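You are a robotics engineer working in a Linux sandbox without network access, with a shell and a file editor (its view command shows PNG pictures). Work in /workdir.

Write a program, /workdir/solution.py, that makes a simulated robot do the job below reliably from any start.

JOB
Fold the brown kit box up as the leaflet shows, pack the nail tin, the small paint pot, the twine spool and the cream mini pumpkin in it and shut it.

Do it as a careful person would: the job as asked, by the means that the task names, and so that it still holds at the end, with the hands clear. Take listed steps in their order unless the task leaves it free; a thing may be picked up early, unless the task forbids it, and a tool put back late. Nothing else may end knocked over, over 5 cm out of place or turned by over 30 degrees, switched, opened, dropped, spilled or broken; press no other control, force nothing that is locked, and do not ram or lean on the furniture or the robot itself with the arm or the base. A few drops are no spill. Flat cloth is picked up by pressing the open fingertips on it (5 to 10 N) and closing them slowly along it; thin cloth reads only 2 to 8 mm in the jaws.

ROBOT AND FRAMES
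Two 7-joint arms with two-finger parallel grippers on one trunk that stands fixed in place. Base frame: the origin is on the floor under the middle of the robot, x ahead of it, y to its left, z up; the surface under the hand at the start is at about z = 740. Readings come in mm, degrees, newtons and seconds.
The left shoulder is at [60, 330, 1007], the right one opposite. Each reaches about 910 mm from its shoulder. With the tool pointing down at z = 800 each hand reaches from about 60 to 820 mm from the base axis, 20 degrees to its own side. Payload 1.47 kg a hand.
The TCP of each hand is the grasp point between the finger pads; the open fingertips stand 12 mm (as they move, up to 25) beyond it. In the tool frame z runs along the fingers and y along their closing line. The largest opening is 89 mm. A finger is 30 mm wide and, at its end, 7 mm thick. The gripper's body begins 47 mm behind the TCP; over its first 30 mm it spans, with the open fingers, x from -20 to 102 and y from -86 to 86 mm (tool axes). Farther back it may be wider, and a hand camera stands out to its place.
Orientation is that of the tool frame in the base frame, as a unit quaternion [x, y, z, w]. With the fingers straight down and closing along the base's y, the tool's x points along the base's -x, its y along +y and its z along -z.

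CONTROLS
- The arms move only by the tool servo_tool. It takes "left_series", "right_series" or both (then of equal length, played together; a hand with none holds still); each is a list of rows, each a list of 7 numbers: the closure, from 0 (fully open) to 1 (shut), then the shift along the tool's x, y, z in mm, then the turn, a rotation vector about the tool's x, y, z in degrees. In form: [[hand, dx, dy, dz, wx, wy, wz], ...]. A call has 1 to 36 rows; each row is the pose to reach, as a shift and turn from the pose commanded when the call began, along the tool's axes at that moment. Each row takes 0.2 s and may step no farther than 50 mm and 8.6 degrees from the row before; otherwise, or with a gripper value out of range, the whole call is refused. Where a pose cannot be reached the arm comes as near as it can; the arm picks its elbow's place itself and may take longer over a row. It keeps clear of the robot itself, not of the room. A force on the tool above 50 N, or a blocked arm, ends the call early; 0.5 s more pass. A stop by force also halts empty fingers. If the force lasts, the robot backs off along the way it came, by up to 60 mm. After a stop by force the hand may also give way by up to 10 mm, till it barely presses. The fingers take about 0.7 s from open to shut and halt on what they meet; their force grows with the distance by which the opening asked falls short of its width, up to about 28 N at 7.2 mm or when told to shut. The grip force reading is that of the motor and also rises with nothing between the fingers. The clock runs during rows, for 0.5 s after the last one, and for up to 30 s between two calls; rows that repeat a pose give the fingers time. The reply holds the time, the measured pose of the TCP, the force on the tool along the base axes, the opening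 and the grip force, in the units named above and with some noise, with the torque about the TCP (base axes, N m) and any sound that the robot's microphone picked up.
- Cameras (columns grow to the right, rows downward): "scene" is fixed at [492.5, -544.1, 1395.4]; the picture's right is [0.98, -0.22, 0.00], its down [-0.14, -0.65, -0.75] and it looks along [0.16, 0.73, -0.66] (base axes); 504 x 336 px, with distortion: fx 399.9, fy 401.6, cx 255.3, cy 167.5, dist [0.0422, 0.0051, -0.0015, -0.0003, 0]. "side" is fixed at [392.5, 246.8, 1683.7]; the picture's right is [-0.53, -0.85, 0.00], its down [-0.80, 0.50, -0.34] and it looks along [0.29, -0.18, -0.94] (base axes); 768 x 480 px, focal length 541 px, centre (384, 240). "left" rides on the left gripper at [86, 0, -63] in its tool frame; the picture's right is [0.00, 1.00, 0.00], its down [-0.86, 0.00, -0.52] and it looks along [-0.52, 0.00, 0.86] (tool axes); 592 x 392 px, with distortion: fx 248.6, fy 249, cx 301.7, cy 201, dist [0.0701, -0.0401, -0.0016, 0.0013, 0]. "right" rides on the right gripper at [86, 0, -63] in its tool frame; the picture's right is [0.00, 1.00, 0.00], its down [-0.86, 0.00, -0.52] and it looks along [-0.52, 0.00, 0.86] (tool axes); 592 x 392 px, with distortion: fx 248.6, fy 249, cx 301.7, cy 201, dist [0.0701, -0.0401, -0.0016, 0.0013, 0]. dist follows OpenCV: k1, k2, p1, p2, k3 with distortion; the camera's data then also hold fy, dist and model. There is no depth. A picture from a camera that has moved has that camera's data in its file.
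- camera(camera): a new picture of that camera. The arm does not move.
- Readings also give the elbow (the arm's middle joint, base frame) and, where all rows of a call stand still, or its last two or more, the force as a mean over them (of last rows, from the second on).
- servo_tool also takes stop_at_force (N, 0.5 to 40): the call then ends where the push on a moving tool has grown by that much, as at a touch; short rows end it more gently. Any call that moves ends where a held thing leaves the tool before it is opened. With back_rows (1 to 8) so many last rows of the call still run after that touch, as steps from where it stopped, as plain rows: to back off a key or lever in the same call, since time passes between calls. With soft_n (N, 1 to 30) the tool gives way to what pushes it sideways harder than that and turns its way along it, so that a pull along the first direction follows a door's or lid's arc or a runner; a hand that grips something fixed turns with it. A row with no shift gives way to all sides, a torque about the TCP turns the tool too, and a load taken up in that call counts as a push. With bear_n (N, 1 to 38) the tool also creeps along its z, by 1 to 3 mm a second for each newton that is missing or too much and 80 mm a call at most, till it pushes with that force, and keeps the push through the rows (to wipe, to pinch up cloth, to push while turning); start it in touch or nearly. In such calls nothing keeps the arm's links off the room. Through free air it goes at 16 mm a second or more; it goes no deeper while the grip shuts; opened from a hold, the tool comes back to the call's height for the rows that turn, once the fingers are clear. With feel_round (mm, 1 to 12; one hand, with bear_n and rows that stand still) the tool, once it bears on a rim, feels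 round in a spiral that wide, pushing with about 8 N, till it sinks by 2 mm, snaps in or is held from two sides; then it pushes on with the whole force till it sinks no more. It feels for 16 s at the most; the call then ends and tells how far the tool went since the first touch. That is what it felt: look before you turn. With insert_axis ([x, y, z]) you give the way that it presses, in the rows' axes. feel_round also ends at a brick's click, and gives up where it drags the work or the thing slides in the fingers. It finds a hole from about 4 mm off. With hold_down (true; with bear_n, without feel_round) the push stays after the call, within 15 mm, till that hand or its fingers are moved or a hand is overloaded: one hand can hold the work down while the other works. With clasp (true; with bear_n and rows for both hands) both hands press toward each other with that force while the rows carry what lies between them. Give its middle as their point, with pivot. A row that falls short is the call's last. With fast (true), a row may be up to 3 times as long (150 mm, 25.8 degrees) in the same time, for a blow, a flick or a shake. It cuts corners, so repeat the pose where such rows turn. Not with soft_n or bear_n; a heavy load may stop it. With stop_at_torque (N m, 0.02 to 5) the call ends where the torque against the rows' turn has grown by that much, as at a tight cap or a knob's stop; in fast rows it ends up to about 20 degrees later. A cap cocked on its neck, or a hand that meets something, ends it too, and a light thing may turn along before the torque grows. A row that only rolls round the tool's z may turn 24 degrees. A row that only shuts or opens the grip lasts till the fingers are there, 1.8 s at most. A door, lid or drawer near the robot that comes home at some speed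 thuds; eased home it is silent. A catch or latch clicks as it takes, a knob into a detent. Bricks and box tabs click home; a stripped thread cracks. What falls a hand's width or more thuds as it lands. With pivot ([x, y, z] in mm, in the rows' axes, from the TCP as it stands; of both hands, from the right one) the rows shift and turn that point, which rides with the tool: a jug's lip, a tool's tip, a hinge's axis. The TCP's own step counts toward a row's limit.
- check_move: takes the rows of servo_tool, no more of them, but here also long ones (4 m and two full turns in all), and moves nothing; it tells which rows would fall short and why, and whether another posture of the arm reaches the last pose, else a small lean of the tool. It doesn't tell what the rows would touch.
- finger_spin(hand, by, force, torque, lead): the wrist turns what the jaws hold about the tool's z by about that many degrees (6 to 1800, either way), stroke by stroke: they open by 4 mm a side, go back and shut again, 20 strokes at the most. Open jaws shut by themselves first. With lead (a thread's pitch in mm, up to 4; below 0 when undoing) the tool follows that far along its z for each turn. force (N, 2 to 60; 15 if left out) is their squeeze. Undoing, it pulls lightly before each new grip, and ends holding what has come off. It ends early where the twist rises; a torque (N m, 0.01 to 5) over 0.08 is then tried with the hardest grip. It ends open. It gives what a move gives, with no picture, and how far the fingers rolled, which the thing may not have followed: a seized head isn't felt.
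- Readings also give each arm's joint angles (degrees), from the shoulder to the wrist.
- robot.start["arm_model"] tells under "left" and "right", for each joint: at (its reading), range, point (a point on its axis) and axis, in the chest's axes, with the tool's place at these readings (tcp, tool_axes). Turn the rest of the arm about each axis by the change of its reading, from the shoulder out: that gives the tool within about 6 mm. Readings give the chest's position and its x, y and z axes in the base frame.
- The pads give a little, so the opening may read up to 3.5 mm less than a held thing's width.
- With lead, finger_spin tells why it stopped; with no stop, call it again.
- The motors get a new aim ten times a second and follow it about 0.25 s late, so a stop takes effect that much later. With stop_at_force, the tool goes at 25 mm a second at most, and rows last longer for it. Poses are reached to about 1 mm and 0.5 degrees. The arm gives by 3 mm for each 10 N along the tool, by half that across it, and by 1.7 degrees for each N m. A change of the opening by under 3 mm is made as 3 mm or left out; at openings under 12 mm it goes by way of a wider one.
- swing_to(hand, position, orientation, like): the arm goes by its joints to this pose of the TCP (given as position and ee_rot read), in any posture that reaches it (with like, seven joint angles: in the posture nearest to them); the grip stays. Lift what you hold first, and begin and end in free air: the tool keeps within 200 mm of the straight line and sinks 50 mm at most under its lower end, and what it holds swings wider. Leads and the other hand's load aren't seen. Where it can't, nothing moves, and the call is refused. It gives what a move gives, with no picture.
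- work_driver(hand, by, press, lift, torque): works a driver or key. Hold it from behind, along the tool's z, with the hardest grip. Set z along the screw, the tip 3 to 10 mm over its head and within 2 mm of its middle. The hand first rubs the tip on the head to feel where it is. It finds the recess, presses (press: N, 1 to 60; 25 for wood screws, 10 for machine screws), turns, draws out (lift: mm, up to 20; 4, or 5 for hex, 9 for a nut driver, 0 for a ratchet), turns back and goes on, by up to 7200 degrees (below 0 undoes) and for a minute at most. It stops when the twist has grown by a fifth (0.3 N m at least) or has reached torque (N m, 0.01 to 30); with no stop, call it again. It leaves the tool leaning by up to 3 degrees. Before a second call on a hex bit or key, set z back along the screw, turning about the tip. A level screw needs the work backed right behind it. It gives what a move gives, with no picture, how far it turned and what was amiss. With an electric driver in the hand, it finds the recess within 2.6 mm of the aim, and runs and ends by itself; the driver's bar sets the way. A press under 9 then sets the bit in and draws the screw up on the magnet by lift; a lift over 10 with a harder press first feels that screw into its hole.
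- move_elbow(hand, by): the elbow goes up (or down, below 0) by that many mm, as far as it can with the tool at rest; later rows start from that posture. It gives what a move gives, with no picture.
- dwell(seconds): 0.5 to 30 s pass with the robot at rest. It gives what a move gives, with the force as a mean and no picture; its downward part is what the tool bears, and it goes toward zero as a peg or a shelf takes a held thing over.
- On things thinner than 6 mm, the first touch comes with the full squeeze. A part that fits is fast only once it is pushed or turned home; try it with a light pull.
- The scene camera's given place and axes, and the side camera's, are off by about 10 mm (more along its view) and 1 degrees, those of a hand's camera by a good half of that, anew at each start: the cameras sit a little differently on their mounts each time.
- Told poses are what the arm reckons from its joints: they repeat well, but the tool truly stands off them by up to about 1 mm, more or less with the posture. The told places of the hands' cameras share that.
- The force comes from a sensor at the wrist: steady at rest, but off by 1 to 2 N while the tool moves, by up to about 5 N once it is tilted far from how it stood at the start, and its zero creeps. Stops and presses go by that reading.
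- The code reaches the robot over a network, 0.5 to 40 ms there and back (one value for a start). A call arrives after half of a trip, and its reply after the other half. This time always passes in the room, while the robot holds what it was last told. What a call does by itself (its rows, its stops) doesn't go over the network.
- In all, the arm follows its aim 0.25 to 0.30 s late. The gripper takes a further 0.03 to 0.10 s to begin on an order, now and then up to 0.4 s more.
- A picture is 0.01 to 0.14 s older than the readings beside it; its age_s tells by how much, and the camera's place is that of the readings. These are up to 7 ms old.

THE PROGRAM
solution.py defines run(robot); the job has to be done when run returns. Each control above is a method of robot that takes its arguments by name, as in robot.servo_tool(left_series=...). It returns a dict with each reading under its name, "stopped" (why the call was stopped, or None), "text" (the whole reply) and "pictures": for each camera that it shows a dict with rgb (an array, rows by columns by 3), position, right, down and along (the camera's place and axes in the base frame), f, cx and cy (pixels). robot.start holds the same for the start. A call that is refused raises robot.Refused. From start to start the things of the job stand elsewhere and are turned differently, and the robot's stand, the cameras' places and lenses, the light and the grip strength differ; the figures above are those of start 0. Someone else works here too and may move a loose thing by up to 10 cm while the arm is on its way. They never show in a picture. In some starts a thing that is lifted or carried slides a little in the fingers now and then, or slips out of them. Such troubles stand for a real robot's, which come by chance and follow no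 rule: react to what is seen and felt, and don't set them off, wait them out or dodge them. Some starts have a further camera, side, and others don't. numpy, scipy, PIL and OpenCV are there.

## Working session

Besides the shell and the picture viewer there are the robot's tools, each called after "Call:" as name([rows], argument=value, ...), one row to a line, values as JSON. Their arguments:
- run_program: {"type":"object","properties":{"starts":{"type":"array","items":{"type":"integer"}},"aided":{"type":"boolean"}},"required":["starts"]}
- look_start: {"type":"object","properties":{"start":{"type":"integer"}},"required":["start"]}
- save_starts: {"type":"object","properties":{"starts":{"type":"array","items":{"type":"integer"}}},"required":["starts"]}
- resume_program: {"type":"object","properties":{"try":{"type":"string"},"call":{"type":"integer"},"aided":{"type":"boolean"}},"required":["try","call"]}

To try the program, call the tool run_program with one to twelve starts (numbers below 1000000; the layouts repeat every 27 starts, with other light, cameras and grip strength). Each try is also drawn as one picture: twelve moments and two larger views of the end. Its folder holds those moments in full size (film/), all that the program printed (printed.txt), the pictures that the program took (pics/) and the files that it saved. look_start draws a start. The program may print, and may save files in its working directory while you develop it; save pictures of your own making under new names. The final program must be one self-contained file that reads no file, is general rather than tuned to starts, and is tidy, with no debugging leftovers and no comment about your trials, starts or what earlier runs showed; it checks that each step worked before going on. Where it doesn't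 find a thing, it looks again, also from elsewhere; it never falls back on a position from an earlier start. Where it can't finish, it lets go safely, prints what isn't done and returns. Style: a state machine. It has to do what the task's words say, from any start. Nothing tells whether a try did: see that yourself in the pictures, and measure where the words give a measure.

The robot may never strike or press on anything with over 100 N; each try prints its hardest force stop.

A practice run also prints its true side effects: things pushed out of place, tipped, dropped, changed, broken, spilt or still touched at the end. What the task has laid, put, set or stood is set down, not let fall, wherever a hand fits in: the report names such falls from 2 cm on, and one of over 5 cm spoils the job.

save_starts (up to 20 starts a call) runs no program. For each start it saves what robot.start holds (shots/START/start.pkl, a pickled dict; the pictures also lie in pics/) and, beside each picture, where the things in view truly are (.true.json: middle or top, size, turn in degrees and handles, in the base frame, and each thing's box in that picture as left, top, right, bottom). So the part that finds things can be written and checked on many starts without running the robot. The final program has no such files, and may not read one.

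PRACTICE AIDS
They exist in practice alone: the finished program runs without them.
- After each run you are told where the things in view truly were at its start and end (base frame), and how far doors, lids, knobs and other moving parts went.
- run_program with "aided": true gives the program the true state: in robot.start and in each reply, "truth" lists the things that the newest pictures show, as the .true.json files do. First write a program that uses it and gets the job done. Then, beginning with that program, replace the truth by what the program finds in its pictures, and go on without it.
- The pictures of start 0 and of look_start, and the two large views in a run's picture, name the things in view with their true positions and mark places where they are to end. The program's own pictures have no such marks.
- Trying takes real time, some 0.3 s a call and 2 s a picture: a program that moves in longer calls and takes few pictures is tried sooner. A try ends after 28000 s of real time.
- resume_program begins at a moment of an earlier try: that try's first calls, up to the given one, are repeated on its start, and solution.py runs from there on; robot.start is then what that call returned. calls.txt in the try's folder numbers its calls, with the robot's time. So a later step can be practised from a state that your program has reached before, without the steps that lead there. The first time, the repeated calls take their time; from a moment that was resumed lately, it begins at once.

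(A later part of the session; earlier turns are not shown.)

Call:
run_program(starts=[4,8,12], aided=true)

```text
start 4: the program crashed; ended at 221 s after 158 calls; force stops 4, the hardest at 154 N; side effects: none; picture: runs/055_start4/film.png
truly, at the start (base frame, mm): brown kit box middle [588.0, 112.0, 741.0], turned 175.0 degrees; nail tin middle [755.0, 387.0, 753.0], turned -47.0 degrees; brown kit box inside top [588.0, 110.0, 743.0], turned 175.0 degrees; small paint pot middle [804.0, 223.0, 757.0], turned -28.0 degrees; twine spool middle [806.0, 101.0, 757.0], turned -81.0 degrees; cream mini pumpkin middle [781.0, -18.0, 758.0], turned 113.0 degrees; brown kit box right front ear middle [486.0, 228.0, 741.0], turned to -0.0 degrees (shut 90.0, open 0.0); brown kit box right lid wing middle [471.0, -89.0, 741.0], turned to 0.0 degrees (shut 90.0, open 0.0); brown kit box lid middle [571.0, -94.0, 741.0], turned to 0.0 degrees (shut 90.0, open 0.0); brown kit box right back ear middle [469.0, 16.0, 741.0], turned to 0.0 degrees (shut 90.0, open 0.0); brown kit box lid flap middle [564.0, -189.0, 741.0], turned to 0.0 degrees (shut 90.0, open 0.0); brown kit box back wall middle [579.0, 7.0, 741.0], turned to -0.0 degrees (shut 90.0, open 0.0); brown kit box right side middle [478.0, 121.0, 741.0], turned to 0.0 degrees (shut 90.0, open 0.0); brown kit box wall top middle [599.0, 245.0, 741.0], turned to -0.0 degrees (shut 90.0, open 0.0); brown kit box inner wall middle [601.0, 272.0, 741.0], turned to 0.0 degrees (shut 90.0, open 0.0); brown kit box front wall middle [596.0, 218.0, 741.0], turned to -0.0 degrees (shut 90.0, open 0.0)
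truly, at the end (base frame, mm): brown kit box middle [472.0, 55.0, 742.0], turned 167.0 degrees; nail tin middle [755.0, 387.0, 753.0], turned -47.0 degrees; brown kit box inside top [472.0, 53.0, 743.0], turned 167.0 degrees; small paint pot middle [804.0, 223.0, 757.0], turned -28.0 degrees; twine spool middle [806.0, 101.0, 757.0], turned -81.0 degrees; cream mini pumpkin middle [781.0, -18.0, 758.0], turned 113.0 degrees; brown kit box front wall middle [496.0, 158.0, 741.0], turned to -0.0 degrees (shut 90.0, open 0.0); brown kit box wall top middle [502.0, 185.0, 742.0], turned to 0.1 degrees (shut 90.0, open 0.0); brown kit box inner wall middle [508.0, 211.0, 742.0], turned to -0.0 degrees (shut 90.0, open 0.0); brown kit box right front ear middle [407.0, 180.0, 765.0], turned to 1.4 degrees (shut 90.0, open 0.0); brown kit box right back ear middle [390.0, -11.0, 771.0], turned to 80.3 degrees (shut 90.0, open 0.0); brown kit box left front ear middle [587.0, 139.0, 765.0], turned to -1.3 degrees (shut 90.0, open 0.0); brown kit box left back ear middle [519.0, -41.0, 771.0], turned to 80.8 degrees (shut 90.0, open 0.0); brown kit box back wall middle [449.0, -48.0, 742.0], turned to 0.0 degrees (shut 90.0, open 0.0); brown kit box right side middle [383.0, 75.0, 765.0], turned to 77.3 degrees (shut 90.0, open 0.0); brown kit box left side middle [562.0, 34.0, 765.0], turned to 75.3 degrees (shut 90.0, open 0.0)
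truly, parts that move: brown kit box right front ear turns from 90 (shut) to 0 (open) degrees: -0 at the start, -1.1 to 1.5 on the way, 1.4 at the end; brown kit box right lid wing turns from 90 (shut) to 0 (open) degrees: 0 at the start, 0 to 0.1 on the way, 0.1 at the end; brown kit box lid turns from 90 (shut) to 0 (open) degrees: 0 at the start, -0.1 to 0 on the way, -0 at the end; brown kit box right back ear turns from 90 (shut) to 0 (open) degrees: 0 at the start, -0.4 to 146.6 on the way, 80.3 at the end; brown kit box lid flap turns from 90 (shut) to 0 (open) degrees: 0 at the start, 0 to 0 on the way, -0 at the end; brown kit box back wall turns from 90 (shut) to 0 (open) degrees: -0 at the start, -0.2 to 0.2 on the way, 0 at the end; brown kit box right side turns from 90 (shut) to 0 (open) degrees: 0 at the start, 0 to 134.4 on the way, 77.3 at the end; brown kit box wall top turns from 90 (shut) to 0 (open) degrees: -0 at the start, -0 to 0.2 on the way, 0.1 at the end
t[ 5  5 17  6] sN=76 sF=40 | d[21.6 10.4] -13.2 t0 feN=1 feF=-1 beN=82 beF=81 
  (truth used)
!! 173 front_wall:710 stopped in row 4 (left hand): the force on the tool passed its limit at 78 N (the readings are from after the stop); the commanded pose is now the measured one
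  176s #119 front: d[2.2 0.5] 0.0 t0 sN=77 sF=66 feN=1 feF=-1 beN=82 beF=81
184s #128 look7 [469.8  54.9] -12.0 met[12 37 45 49] sN=81 sF=63 front=23 | d[1.4 0.6] -1.0 t0 feN=1 feF=-1 beN=82 beF=81 
  195s #135 sides held: d[2.3 0.4] -1.0 t0 sN=92 sF=83 feF=-1 beN=81 beF=82
!! 196 roll_in:757 stopped in row 7 (left hand): the force on the tool passed its limit at 64 N (the readings are from after the stop); the commanded pose is now the measured one
!! 197 roll_in:758 stopped in row 2 (left hand): the force on the tool passed its limit at 81 N (the readings are from after the stop); the commanded pose is now the measured one
  201s #139 roll 60: d[ 2.1 -0.6] -1.0 t0 sN=89 sF=79 feN=1 feF=-1 beN=81 beF=81
  204s #141 roll 90: d[ 2.1 -0.6] -1.0 t0 sN=89 sF=79 feN=1 feF=-1 beN=81 beF=81
  206s #143 roll 125: d[ 2.1 -0.6] -1.0 t0 sN=89 sF=79 feN=1 feF=-1 beN=81 beF=81
  207s #145 roll 150: d[ 2.1 -0.6] -1.0 t0 sN=89 sF=79 feN=1 feF=-1 beN=81 beF=81
  209s #147 roll 180: d[ 2.1 -0.6] -1.0 t0 sN=89 sF=79 feN=1 feF=-1 beN=81 beF=81
  210s #149 shut: d[ 2.1 -0.6] -1.0 t0 sN=89 sF=79 feN=1 feF=-1 beN=81 beF=81
!! 214 roll_in:766 right hand out of reach, approached as far as the arm can: row 11 (row 11: joint 2, 6 at its end (1 is at the shoulder); short by 8.0 mm and 9.0 degrees)
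!! 216 roll_in:766 right hand out of reach, approached as far as the arm can: row 1 (row 1: joint 2, 6 at its end (1 is at the shoulder); short by 6.0 mm and 7.0 degrees)
Traceback (most recent call last):
  File "solution.py", line 1045, in run
    for st in (j.survey,j.lay_out,j.near_side,j.far_side,j.fold_ears,j.front_wall,j.roll_in): st()
                                                                                              ~~^^
  File "solution.py", line 767, in roll_in
    self.press({presser: top}, 22)
    ~~~~~~~~~~^^^^^^^^^^^^^^^^^^^^
  File "solution.py", line 520, in press
    raise Trouble("nothing under the fingers to press on")
<run_path>.Trouble: nothing under the fingers to press on

start 8: the program crashed; ended at 250 s after 171 calls; force stops 0; side effects: none; picture: runs/055_start8/film.png
truly, at the start (base frame, mm): brown kit box middle [548.0, 202.0, 741.0], turned 2.0 degrees; nail tin middle [794.0, 368.0, 753.0], turned 85.0 degrees; brown kit box inside top [548.0, 204.0, 743.0], turned 2.0 degrees; small paint pot middle [758.0, 76.0, 757.0], turned -85.0 degrees; twine spool middle [691.0, -98.0, 757.0], turned 120.0 degrees; cream mini pumpkin middle [739.0, 244.0, 758.0], turned 45.0 degrees; brown kit box left back ear middle [434.0, 303.0, 741.0], turned to 0.0 degrees (shut 90.0, open 0.0); brown kit box left lid wing middle [440.0, 408.0, 741.0], turned to 0.0 degrees (shut 90.0, open 0.0); brown kit box inner wall middle [554.0, 42.0, 741.0], turned to 0.0 degrees (shut 90.0, open 0.0); brown kit box left side middle [437.0, 198.0, 741.0], turned to 0.0 degrees (shut 90.0, open 0.0); brown kit box back wall middle [544.0, 308.0, 741.0], turned to -0.0 degrees (shut 90.0, open 0.0); brown kit box left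 front ear middle [441.0, 91.0, 741.0], turned to -0.0 degrees (shut 90.0, open 0.0); brown kit box wall top middle [553.0, 69.0, 741.0], turned to -0.0 degrees (shut 90.0, open 0.0); brown kit box lid middle [540.0, 408.0, 741.0], turned to 0.0 degrees (shut 90.0, open 0.0); brown kit box front wall middle [552.0, 97.0, 741.0], turned to -0.0 degrees (shut 90.0, open 0.0); brown kit box lid flap middle [537.0, 504.0, 741.0], turned to 0.0 degrees (shut 90.0, open 0.0)
truly, at the end (base frame, mm): brown kit box middle [489.0, 40.0, 742.0], turned -12.0 degrees; nail tin middle [794.0, 368.0, 753.0], turned 85.0 degrees; brown kit box inside top [489.0, 42.0, 743.0], turned -12.0 degrees; small paint pot middle [758.0, 76.0, 757.0], turned -85.0 degrees; twine spool middle [691.0, -98.0, 757.0], turned 120.0 degrees; cream mini pumpkin middle [739.0, 244.0, 758.0], turned 45.0 degrees; brown kit box inner wall middle [460.0, -100.0, 791.0], turned to 0.8 degrees (shut 90.0, open 0.0); brown kit box wall top middle [464.0, -79.0, 773.0], turned to 0.7 degrees (shut 90.0, open 0.0); brown kit box front wall middle [469.0, -58.0, 756.0], turned to 38.3 degrees (shut 90.0, open 0.0); brown kit box left front ear middle [406.0, -27.0, 774.0], turned to 81.2 degrees (shut 90.0, open 0.0); brown kit box right front ear middle [541.0, -55.0, 775.0], turned to 80.8 degrees (shut 90.0, open 0.0); brown kit box left side middle [396.0, 60.0, 764.0], turned to 69.1 degrees (shut 90.0, open 0.0); brown kit box right side middle [584.0, 21.0, 763.0], turned to 65.2 degrees (shut 90.0, open 0.0); brown kit box back wall middle [511.0, 144.0, 741.0], turned to -0.0 degrees (shut 90.0, open 0.0); brown kit box left back ear middle [422.0, 161.0, 766.0], turned to 10.1 degrees (shut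 90.0, open 0.0); brown kit box right back ear middle [605.0, 124.0, 763.0], turned to -0.6 degrees (shut 90.0, open 0.0)
truly, parts that move: brown kit box left back ear turns from 90 (shut) to 0 (open) degrees: 0 at the start, -2.7 to 25.9 on the way, 10.1 at the end; brown kit box left lid wing turns from 90 (shut) to 0 (open) degrees: 0 at the start, 0 to 0.1 on the way, 0.1 at the end; brown kit box inner wall turns from 90 (shut) to 0 (open) degrees: 0 at the start, 0 to 6.2 on the way, 0.8 at the end; brown kit box left side turns from 90 (shut) to 0 (open) degrees: 0 at the start, 0 to 135.7 on the way, 69.1 at the end; brown kit box back wall turns from 90 (shut) to 0 (open) degrees: -0 at the start, -9.8 to 3.3 on the way, -0 at the end; brown kit box left front ear turns from 90 (shut) to 0 (open) degrees: -0 at the start, -2.7 to 146.2 on the way, 81.2 at the end; brown kit box wall top turns from 90 (shut) to 0 (open) degrees: -0 at the start, -0 to 7.2 on the way, 0.7 at the end; brown kit box lid turns from 90 (shut) to 0 (open) degrees: 0 at the start, -0.1 to 0.1 on the way, 0 at the end
124s #86 ear: d[ 21.4 -20.8] -9.3 t0 sN=99 sF=76 feN=-1 feF=-1 beN=19 front=1 back=-1
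  138s #92 ear: d[ 24.4 -15.8] -12.3 t0 sN=78 sF=76 feN=-1 feF=-1 beN=10 beF=-1 front=1
146s #100 look6 [464.7 -78.1] -11.5 met[50 24 48 43] sN=77 sF=79 | d[-2.7 -0.4] -0.5 t0 sF=76 feN=-1 feF=-1 beN=10 front=1 
  163s #109 ear: d[0.2 0.2] -0.5 t0 sN=69 sF=76 feN=146 beN=10 beF=-1 top=1
  177s #115 ear: d[0.2 0.2] -0.5 t0 sN=69 sF=65 feN=82 feF=146 beN=10 beF=-1 top=1
186s #123 look7 [464.1 -78.1] -11.6 met[64 81 60 43] sN=72 sF=65 | d[-1.3  0.9] -0.4 t0 sF=65 feN=82 feF=81 beF=-1 top=1 
  200s #132 front: d[-0.1  0.1] -0.4 t0 sN=69 sF=65 feN=88 feF=87 beN=10 beF=-1 front=85 top=7 inner=6
210s #141 look8 [464.1 -77.3] -11.6 met[61 77 58 44] sN=71 sF=66 front=46 | d[-1.4  1. ] -0.4 t0 sF=65 feN=82 feF=81 beF=-1 front=44 top=1 inner=1 
  221s #148 sides held: d[-1.4  1. ] -0.4 t0 sN=69 sF=65 feF=81 beN=10 beF=-1 top=1 inner=1
  229s #152 roll 60: d[-0.4 80.9] -0.4 t2 sN=69 sF=65 feN=81 feF=81 beN=10 beF=-1 front=64 top=3 inner=2 back=2
  231s #154 roll 90: d[ -0.7 102.2] -0.4 t0 sN=69 sF=65 feN=81 feF=81 beN=10 beF=-1 front=53 top=2 inner=2
  233s #156 roll 125: d[  0.5 106.6] -0.4 t0 sN=69 sF=65 feN=81 feF=81 beN=10 beF=-1 front=44 top=1 inner=1
  236s #158 roll 150: d[  0.4 116.7] -0.4 t0 sN=69 sF=65 feN=81 feF=81 beN=10 beF=-1 front=40 top=1 inner=1
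  238s #160 roll 180: d[  0.8 119.9] -0.4 t0 sN=69 sF=65 feN=81 feF=81 beN=10 beF=-1 front=38 top=1 inner=1
  239s #162 shut: d[  0.8 119.9] -0.4 t0 sN=69 sF=65 feN=81 feF=81 beN=10 beF=-1 front=38 top=1 inner=1
!! 245 roll_in:766 left hand out of reach, approached as far as the arm can: row 1 (row 1: joint 5, 7 at its end (1 is at the shoulder); short by 5.0 mm and 6.0 degrees)
Traceback (most recent call last):
  File "solution.py", line 1045, in run
    for st in (j.survey,j.lay_out,j.near_side,j.far_side,j.fold_ears,j.front_wall,j.roll_in): st()
                                                                                              ~~^^
  File "solution.py", line 767, in roll_in
    self.press({presser: top}, 22)
    ~~~~~~~~~~^^^^^^^^^^^^^^^^^^^^
  File "solution.py", line 520, in press
    raise Trouble("nothing under the fingers to press on")
<run_path>.Trouble: nothing under the fingers to press on

start 12: the program crashed; ended at 224 s after 156 calls; force stops 1, the hardest at 70 N; side effects: kit box front is still touched; kit box inner is still touched; kit box left back ear is still touched; picture: runs/055_start12/film.png
truly, at the start (base frame, mm): brown kit box middle [594.0, -2.0, 741.0], turned 21.0 degrees; nail tin middle [836.0, 32.0, 753.0], turned -34.0 degrees; brown kit box inside top [594.0, 0.0, 743.0], turned 21.0 degrees; small paint pot middle [761.0, 181.0, 757.0], turned 152.0 degrees; twine spool middle [831.0, -187.0, 757.0], turned 125.0 degrees; cream mini pumpkin middle [738.0, -250.0, 758.0], turned -85.0 degrees; brown kit box left lid wing middle [426.0, 158.0, 741.0], turned to 0.0 degrees (shut 90.0, open 0.0); brown kit box lid middle [521.0, 191.0, 741.0], turned to -0.0 degrees (shut 90.0, open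 0.0); brown kit box left back ear middle [453.0, 57.0, 741.0], turned to 0.0 degrees (shut 90.0, open 0.0); brown kit box lid flap middle [486.0, 281.0, 741.0], turned to 0.0 degrees (shut 90.0, open 0.0); brown kit box back wall middle [556.0, 97.0, 741.0], turned to -0.0 degrees (shut 90.0, open 0.0); brown kit box left front ear middle [529.0, -142.0, 741.0], turned to -0.0 degrees (shut 90.0, open 0.0); brown kit box right lid wing middle [613.0, 230.0, 741.0], turned to 0.0 degrees (shut 90.0, open 0.0); brown kit box left side middle [491.0, -41.0, 741.0], turned to 0.0 degrees (shut 90.0, open 0.0); brown kit box right back ear middle [660.0, 136.0, 741.0], turned to 0.0 degrees (shut 90.0, open 0.0); brown kit box wall top middle [642.0, -126.0, 741.0], turned to -0.0 degrees (shut 90.0, open 0.0)
truly, at the end (base frame, mm): brown kit box middle [474.0, -40.0, 742.0], turned -7.0 degrees; nail tin middle [836.0, 32.0, 753.0], turned -34.0 degrees; brown kit box inside top [474.0, -38.0, 743.0], turned -7.0 degrees; small paint pot middle [761.0, 181.0, 757.0], turned 152.0 degrees; twine spool middle [831.0, -187.0, 757.0], turned 125.0 degrees; cream mini pumpkin middle [738.0, -250.0, 758.0], turned -85.0 degrees; brown kit box wall top middle [464.0, -118.0, 789.0], turned to 91.6 degrees (shut 90.0, open 0.0); brown kit box inner wall middle [466.0, -107.0, 767.0], turned to 69.5 degrees (shut 90.0, open 0.0); brown kit box front wall middle [464.0, -121.0, 766.0], turned to 88.7 degrees (shut 90.0, open 0.0); brown kit box left front ear middle [408.0, -110.0, 765.0], turned to 89.6 degrees (shut 90.0, open 0.0); brown kit box left back ear middle [426.0, 52.0, 765.0], turned to 75.8 degrees (shut 90.0, open 0.0); brown kit box right front ear middle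 [561.0, -159.0, 760.0], turned to -1.5 degrees (shut 90.0, open 0.0); brown kit box left side middle [389.0, -29.0, 766.0], turned to 91.6 degrees (shut 90.0, open 0.0); brown kit box back wall middle [488.0, 65.0, 742.0], turned to 0.0 degrees (shut 90.0, open 0.0); brown kit box right back ear middle [565.0, 35.0, 776.0], turned to 72.7 degrees (shut 90.0, open 0.0); brown kit box right side middle [574.0, -53.0, 761.0], turned to 53.3 degrees (shut 90.0, open 0.0)
truly, parts that move: brown kit box left lid wing turns from 90 (shut) to 0 (open) degrees: 0 at the start, 0 to 0.1 on the way, 0.1 at the end; brown kit box lid turns from 90 (shut) to 0 (open) degrees: -0 at the start, -0 to 0.1 on the way, -0 at the end; brown kit box left back ear turns from 90 (shut) to 0 (open) degrees: 0 at the start, -2.7 to 147.3 on the way, 75.8 at the end; brown kit box lid flap turns from 90 (shut) to 0 (open) degrees: 0 at the start, 0 to 0 on the way, -0 at the end; brown kit box back wall turns from 90 (shut) to 0 (open) degrees: -0 at the start, -0.6 to 2.1 on the way, 0 at the end; brown kit box left front ear turns from 90 (shut) to 0 (open) degrees: -0 at the start, -2.7 to 94.7 on the way, 89.6 at the end; brown kit box right lid wing turns from 90 (shut) to 0 (open) degrees: 0 at the start, 0 to 0.1 on the way, 0.1 at the end; brown kit box left side turns from 90 (shut) to 0 (open) degrees: 0 at the start, 0 to 135.8 on the way, 91.6 at the end
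=67 sF=66 feN=-1 feF=-1 beN=83 beF=145
129s #86 look5 [490.4 -61.1] 0.5 met[58 64  0 70] sN=70 sF=64 | d[-0.4  0.1] -0.5 t0 sF=65 feF=-1 beN=83 beF=82 
!! 140 push_ear:684 stopped in row 3 (right hand): the force on the tool passed its limit at 70 N (the readings are from after the stop); the commanded pose is now the measured one
  140s #94 ear: d[ 0.6 -0.9] 0.5 t0 sN=70 sF=65 feN=-1 beN=83 beF=82
  157s #101 ear: d[-10.2  22.2] -8.5 t0 sN=78 sF=44 feN=54 feF=-2 beN=83 beF=82
165s #109 look6 [480.7 -39.3] -7.6 met[38 65  2 57] sN=79 sF=44 | d[-0.7  0.2] -0.4 t0 feN=54 feF=-2 beN=83 beF=82 
  175s #117 front: d[ 0.4 -0.7] -0.4 t0 sN=65 sF=44 feN=88 beN=83 beF=82 front=86 top=7 inner=6
184s #126 look7 [482.6 -39.6] -7.4 met[41 63  4 57] sN=66 sF=47 front=46 | d[-1.7  0.4] -0.6 t0 feN=64 feF=-2 beN=83 beF=82 front=44 top=1 inner=1 
  195s #133 sides held: d[-7.5 -1.4] -0.6 t0 sN=88 sF=48 beN=77 beF=74 top=1 inner=1
  203s #137 roll 60: d[-8.3 -2.5] -0.6 t0 sN=92 sF=55 feN=90 feF=-2 beN=77 beF=73 front=91 top=35 inner=13
  205s #139 roll 90: d[-7.4 -2.4] -0.6 t0 sN=92 sF=55 feN=90 feF=-2 beN=77 beF=74 front=90 top=70 inner=18
  208s #141 roll 125: d[-7.4 -2.4] -0.6 t0 sN=92 sF=54 feN=90 feF=-2 beN=77 beF=74 front=90 top=83 inner=36
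  210s #143 roll 150: d[-8.5 -1.5] -0.6 t0 sN=92 sF=54 feN=90 feF=-2 beN=78 beF=74 front=90 top=99 inner=45
  212s #145 roll 180: d[-8.5 -1.5] -0.6 t0 sN=92 sF=54 feN=90 feF=-2 beN=78 beF=74 front=90 top=98 inner=58
  212s #147 shut: d[-8.5 -1.5] -0.6 t0 sN=92 sF=54 feN=90 feF=-2 beN=78 beF=74 front=90 top=98 inner=59
!! 218 roll_in:766 left hand out of reach, approached as far as the arm can: row 1 (row 1: joint 5, 7 at its end (1 is at the shoulder); short by 5.0 mm and 6.0 degrees)
Traceback (most recent call last):
  File "solution.py", line 1045, in run
    for st in (j.survey,j.lay_out,j.near_side,j.far_side,j.fold_ears,j.front_wall,j.roll_in): st()
                                                                                              ~~^^
  File "solution.py", line 767, in roll_in
    self.press({presser: top}, 22)
    ~~~~~~~~~~^^^^^^^^^^^^^^^^^^^^
  File "solution.py", line 520, in press
    raise Trouble("nothing under the fingers to press on")
<run_path>.Trouble: nothing under the fingers to press on
```

```bash
cd /workdir && for s in 4 8 12; do echo "== $s"; head -17 runs/055_start$s/printed.txt | sed 's/the force on the tool passed its limit at//; s/(the readings.*//; s/feN=-*1 feF=-*1//' | cut -c1-170; done
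```

```text
== 4
16s #8 survey1 [587.8 113.2] -3.9 met[95 95 94 80 88 88 67 63]  | d[0.2 1.2] -1.1 t0  edge 395.9 0.71
30s #22 look2 [490.4  69.2] 0.4 met[31 47 74 65]  | d[-0.4  0.2] -0.4 t0  
  43s #30 near side: d[ 1.6 -0.8] -1.4 t0 sN=134
56s #39 look3 [491.4  69. ] 0.1 met[70 61 71 70] sN=78 | d[-0.4 -0. ] -1.1 t0  
  78s #52 far side: d[-0.1  0.6] 0.3 t0 sN=77 sF=135 feF=-1 beF=-1
89s #62 look4 [439.6  71.8] 1.4 met[58 42 67 61] sN=78 sF=76 | d[-0.6  0.8] -0.4 t0 sF=75 feF=-1 beF=-1 
  105s #71 ear: d[1.4 0.9] -0.4 t0 sN=67 sF=75 feF=-1 beN=147
  119s #77 ear: d[ 0.4 -0.2] -0.4 t0 sN=67 sF=66 feF=-1 beN=82 beF=146
127s #85 look5 [440.8  71.1] 1.6 met[59 51 64 61] sN=68 sF=66 | d[-0.8 -0.9] -0.6 t0 sF=66 feF=-1 beF=81 
!! 139 push_ear:684 stopped in row 3 (left hand):  154 N 
  139s #96 ear: d[0.2 0.1] -0.6 t0 sN=69 sF=66 feN=-1 beN=82 beF=81
  157s #103 ear: d[27.8 16.9] -14.6 t0 sN=77 sF=66  beN=82 beF=81
165s #111 look6 [447.4  65.3] 0.2 met[ 5  5 17  6] sN=76 sF=40 | d[21.6 10.4] -13.2 t0  beN=82 beF=81 
  (truth used)
!! 173 front_wall:710 stopped in row 4 (left hand):  78 N 
  176s #119 front: d[2.2 0.5] 0.0 t0 sN=77 sF=66  beN=82 beF=81
184s #128 look7 [469.8  54.9] -12.0 met[12 37 45 49] sN=81 sF=63 front=23 | d[1.4 0.6] -1.0 t0  beN=82 beF=81 
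== 8
16s #8 survey1 [548.  201.9] 2.3 met[98 98 95 91 43 99 91 97]  | d[0.  0.1] -0.3 t0  edge 395.7 0.18
33s #22 look2 [493.1 -46.5] -1.1 met[89 36 94 71]  | d[-1.1  0.5] 0.1 t0  
44s #35 look3 [482.8 -62.2] -0.4 met[90 33 94 67]  | d[-0.8  0.2] -0.6 t0  
  59s #44 near side: d[ 0.2 -0.8] -0.6 t0 sN=135 feN=-2 beN=-2
72s #53 look4 [482.9 -62. ] -0.3 met[88 50 95 67] sN=79 | d[-0.9  0.9] -0.7 t0 feN=-1 beN=-1 
  94s #66 far side: d[-1.9  0.8] -0.2 t1 sN=78 sF=135 feN=-1 beN=-1
107s #76 look5 [441.5 -62.3] 0.3 met[79 51 93 69] sN=79 sF=75 | d[-0.5  0.3] -0.3 t0 sF=76  beF=-1 
  124s #86 ear: d[ 21.4 -20.8] -9.3 t0 sN=99 sF=76  beN=19 front=1 back=-1
  138s #92 ear: d[ 24.4 -15.8] -12.3 t0 sN=78 sF=76  beN=10 beF=-1 front=1
146s #100 look6 [464.7 -78.1] -11.5 met[50 24 48 43] sN=77 sF=79 | d[-2.7 -0.4] -0.5 t0 sF=76  beN=10 front=1 
  163s #109 ear: d[0.2 0.2] -0.5 t0 sN=69 sF=76 feN=146 beN=10 beF=-1 top=1
  177s #115 ear: d[0.2 0.2] -0.5 t0 sN=69 sF=65 feN=82 feF=146 beN=10 beF=-1 top=1
186s #123 look7 [464.1 -78.1] -11.6 met[64 81 60 43] sN=72 sF=65 | d[-1.3  0.9] -0.4 t0 sF=65 feN=82 feF=81 beF=-1 top=1 
  200s #132 front: d[-0.1  0.1] -0.4 t0 sN=69 sF=65 feN=88 feF=87 beN=10 beF=-1 front=85 top=7 inner=6
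210s #141 look8 [464.1 -77.3] -11.6 met[61 77 58 44] sN=71 sF=66 front=46 | d[-1.4  1. ] -0.4 t0 sF=65 feN=82 feF=81 beF=-1 front=44 top=1 inner=1 
  221s #148 sides held: d[-1.4  1. ] -0.4 t0 sN=69 sF=65 feF=81 beN=10 beF=-1 top=1 inner=1
  229s #152 roll 60: d[-0.4 80.9] -0.4 t2 sN=69 sF=65 feN=81 feF=81 beN=10 beF=-1 front=64 top=3 inner=2 back=2
== 12
16s #8 survey1 [595.4  -2.9] 21.0 met[92 88 54 88 81 97 50 84]  | d[-1.   1.3] -0.0 t0  edge 446.3 0.09
30s #22 look2 [539.7 -60.5] 2.8 met[53 78 93 77]  | d[-0.7  0.6] 0.2 t0  
  45s #30 near side: d[1.3 0.5] 0.2 t0 sN=135 feN=-1 beN=-1
58s #39 look3 [540.7 -59.8] 3.0 met[84 81 92 76] sN=79 | d[-0.6  0.8] 0.0 t0 feN=-1 beN=-1 
  78s #52 far side: d[1.6 0.7] -0.1 t0 sN=77 sF=135  beN=-1 beF=-1
90s #62 look4 [490.3 -61.4] 0.5 met[43 68 88 69] sN=80 sF=74 | d[-0.3  1.4] 0.5 t0 sF=75  beF=-1 
  105s #72 ear: d[-0.3  1.4] 0.5 t0 sN=67 sF=75  beN=147
  121s #78 ear: d[-0.3  1.4] 0.5 t0 sN=67 sF=66  beN=83 beF=145
129s #86 look5 [490.4 -61.1] 0.5 met[58 64  0 70] sN=70 sF=64 | d[-0.4  0.1] -0.5 t0 sF=65 feF=-1 beN=83 beF=82 
!! 140 push_ear:684 stopped in row 3 (right hand):  70 N 
  140s #94 ear: d[ 0.6 -0.9] 0.5 t0 sN=70 sF=65 feN=-1 beN=83 beF=82
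  157s #101 ear: d[-10.2  22.2] -8.5 t0 sN=78 sF=44 feN=54 feF=-2 beN=83 beF=82
165s #109 look6 [480.7 -39.3] -7.6 met[38 65  2 57] sN=79 sF=44 | d[-0.7  0.2] -0.4 t0 feN=54 feF=-2 beN=83 beF=82 
  175s #117 front: d[ 0.4 -0.7] -0.4 t0 sN=65 sF=44 feN=88 beN=83 beF=82 front=86 top=7 inner=6
184s #126 look7 [482.6 -39.6] -7.4 met[41 63  4 57] sN=66 sF=47 front=46 | d[-1.7  0.4] -0.6 t0 feN=64 feF=-2 beN=83 beF=82 front=44 top=1 inner=1 
  195s #133 sides held: d[-7.5 -1.4] -0.6 t0 sN=88 sF=48 beN=77 beF=74 top=1 inner=1
  203s #137 roll 60: d[-8.3 -2.5] -0.6 t0 sN=92 sF=55 feN=90 feF=-2 beN=77 beF=73 front=91 top=35 inner=13
```

```bash
cd /workdir && grep -A9 -m1 '^7[89] ' runs/055_start8/moves.txt | cut -c1-170;  grep -A6 -m1 '^9[2-3] ' runs/055_start4/moves.txt | cut -c1-170; ls runs/055_start8/pics | grep side | head -20 | tr '\n' ' '; ls runs/055_start8/film
```

```text
78 press:508 servo 110.7 |F [ 14.5 -55.2  16.7] F[-0.8  0.  -1.7] w0.0 |L [ 41.3 180.  180.2] F[ 0.1 -0.  -0.1] w88.8
79 press:512 servo 111.9 |F [ 14.1 -55.6   3.5] F[-7.7 -4.5 22.3] w0.0 |L [ 40.9 179.9 180.4] F[ 0.2 -0.1 -0.1] w88.8
80 press:512 servo 112.6 |F [ 14.1 -55.6   3.5] F[-0.5  1.2 19.5] w0.0 |L [ 41.1 180.  180.3] F[ 0.1 -0.1 -0.2] w88.8
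81 press:512 servo 113.4 |F [ 14.1 -55.6   3.4] F[-1.6 -0.7 23.6] w0.0 |L [ 41.  179.9 180.4] F[ 0.2 -0.  -0.2] w88.8
82 push_ear:683 servo 116.4 |F [ 14.2 -55.6   3.4] F[-1.4 -0.7 23.3] w0.0 |L [-100.3  112.9   95.6] F[ 0.3 -0.1  0.4] w7.6
83 push_ear:683 servo 117.7 |F [ 14.2 -55.6   3.4] F[-1.5 -0.8 23.6] w0.0 |L [-112.7  107.5   89.9] F[ 0.3 -0.   0.3] w0.0
84 push_ear:684 servo 121.5 |F [ 20.5 -65.7   4.6] F[  5.2 -13.7  23.6] w0.0 |L [-58.7  98.5  25. ] F[-9.2 18.8  6.5] w0.0
85 push_ear:684 servo 123.9 |F [ 20.1 -63.5   3.8] F[ 6.1 -9.9 21.4] w0.0 |L [-65.3  55.7  26.3] F[-4.1  3.2  1.8] w0.0
87 push_ear:686 dwell 126.4 |F [ 20.1 -63.4   3.8] F[ 5.9 -9.9 21.5] w0.0 |L [-65.3  55.8  26.2] F[-3.5  3.   1.2] w0.0
88 push_ear:687 servo 129.0 |F [ 19.9 -57.5   3.8] F[ 7.  -1.2 18.9] w0.0 |L [-56.8  85.1  86.1] F[-0.2 -0.1  0. ] w0.0
92 press:512 servo 134.5 |F [  38.6 -120.7  180.6] F[0.1 0.4 0.4] w88.8 |L [14.9 54.2  3.6] F[-2.9  2.5 29. ] w0.0
93 push_ear:683 servo 137.5 |F [-104.8 -108.5   89.7] F[-0.2 -0.   0.5] w7.6 |L [15.  54.1  3.6] F[-2.3  2.3 28.7] w0.0
94 push_ear:683 servo 138.3 |F [-117.3 -107.6   83.9] F[ 0.  -0.1  0.4] w0.0 |L [15.  54.1  3.6] F[-1.5  1.8 27.2] w0.0
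95 push_ear:684 servo 139.4 |F [-117.1 -107.9   36.3] F[-0.8  0.2  2.7] w0.0 |L [15.4 55.9  5.6] F[0.3 1.  2.1] w0.0
97 push_ear:686 dwell 141.9 |F [-117.3 -107.9   36. ] F[-1.9 -0.7  5.1] w0.0 |L [16.6 54.8  5.4] F[-0.6  1.9  3.6] w0.0
98 push_ear:687 servo 144.9 |F [-75.5 -79.2  26.6] F[-1.5 -0.9  0.7] w0.0 |L [17.  54.9  5.5] F[0.9 2.2 3.5] w0.0
99 push_ear:687 servo 147.8 |F [-57.4 -85.9  83.6] F[-0.2 -0.   0.5] w0.0 |L [16.2 53.7  5.5] F[1.  0.7 3.7] w0.0
000_side.json 000_side.png 027_side.json 027_side.png 042_side.json 042_side.png 053_side.json 053_side.png 064_side.json 064_side.png 080_side.json 080_side.png 092_side.json 092_side.png 104_side.json 104_side.png 112_side.json 112_side.png 121_side.json 121_side.png 00_0s.png
01_20s.png
02_38s.png
03_49s.png
04_72s.png
05_90s.png
06_113s.png
07_138s.png
08_165s.png
09_186s.png
10_223s.png
11_250s.png
```

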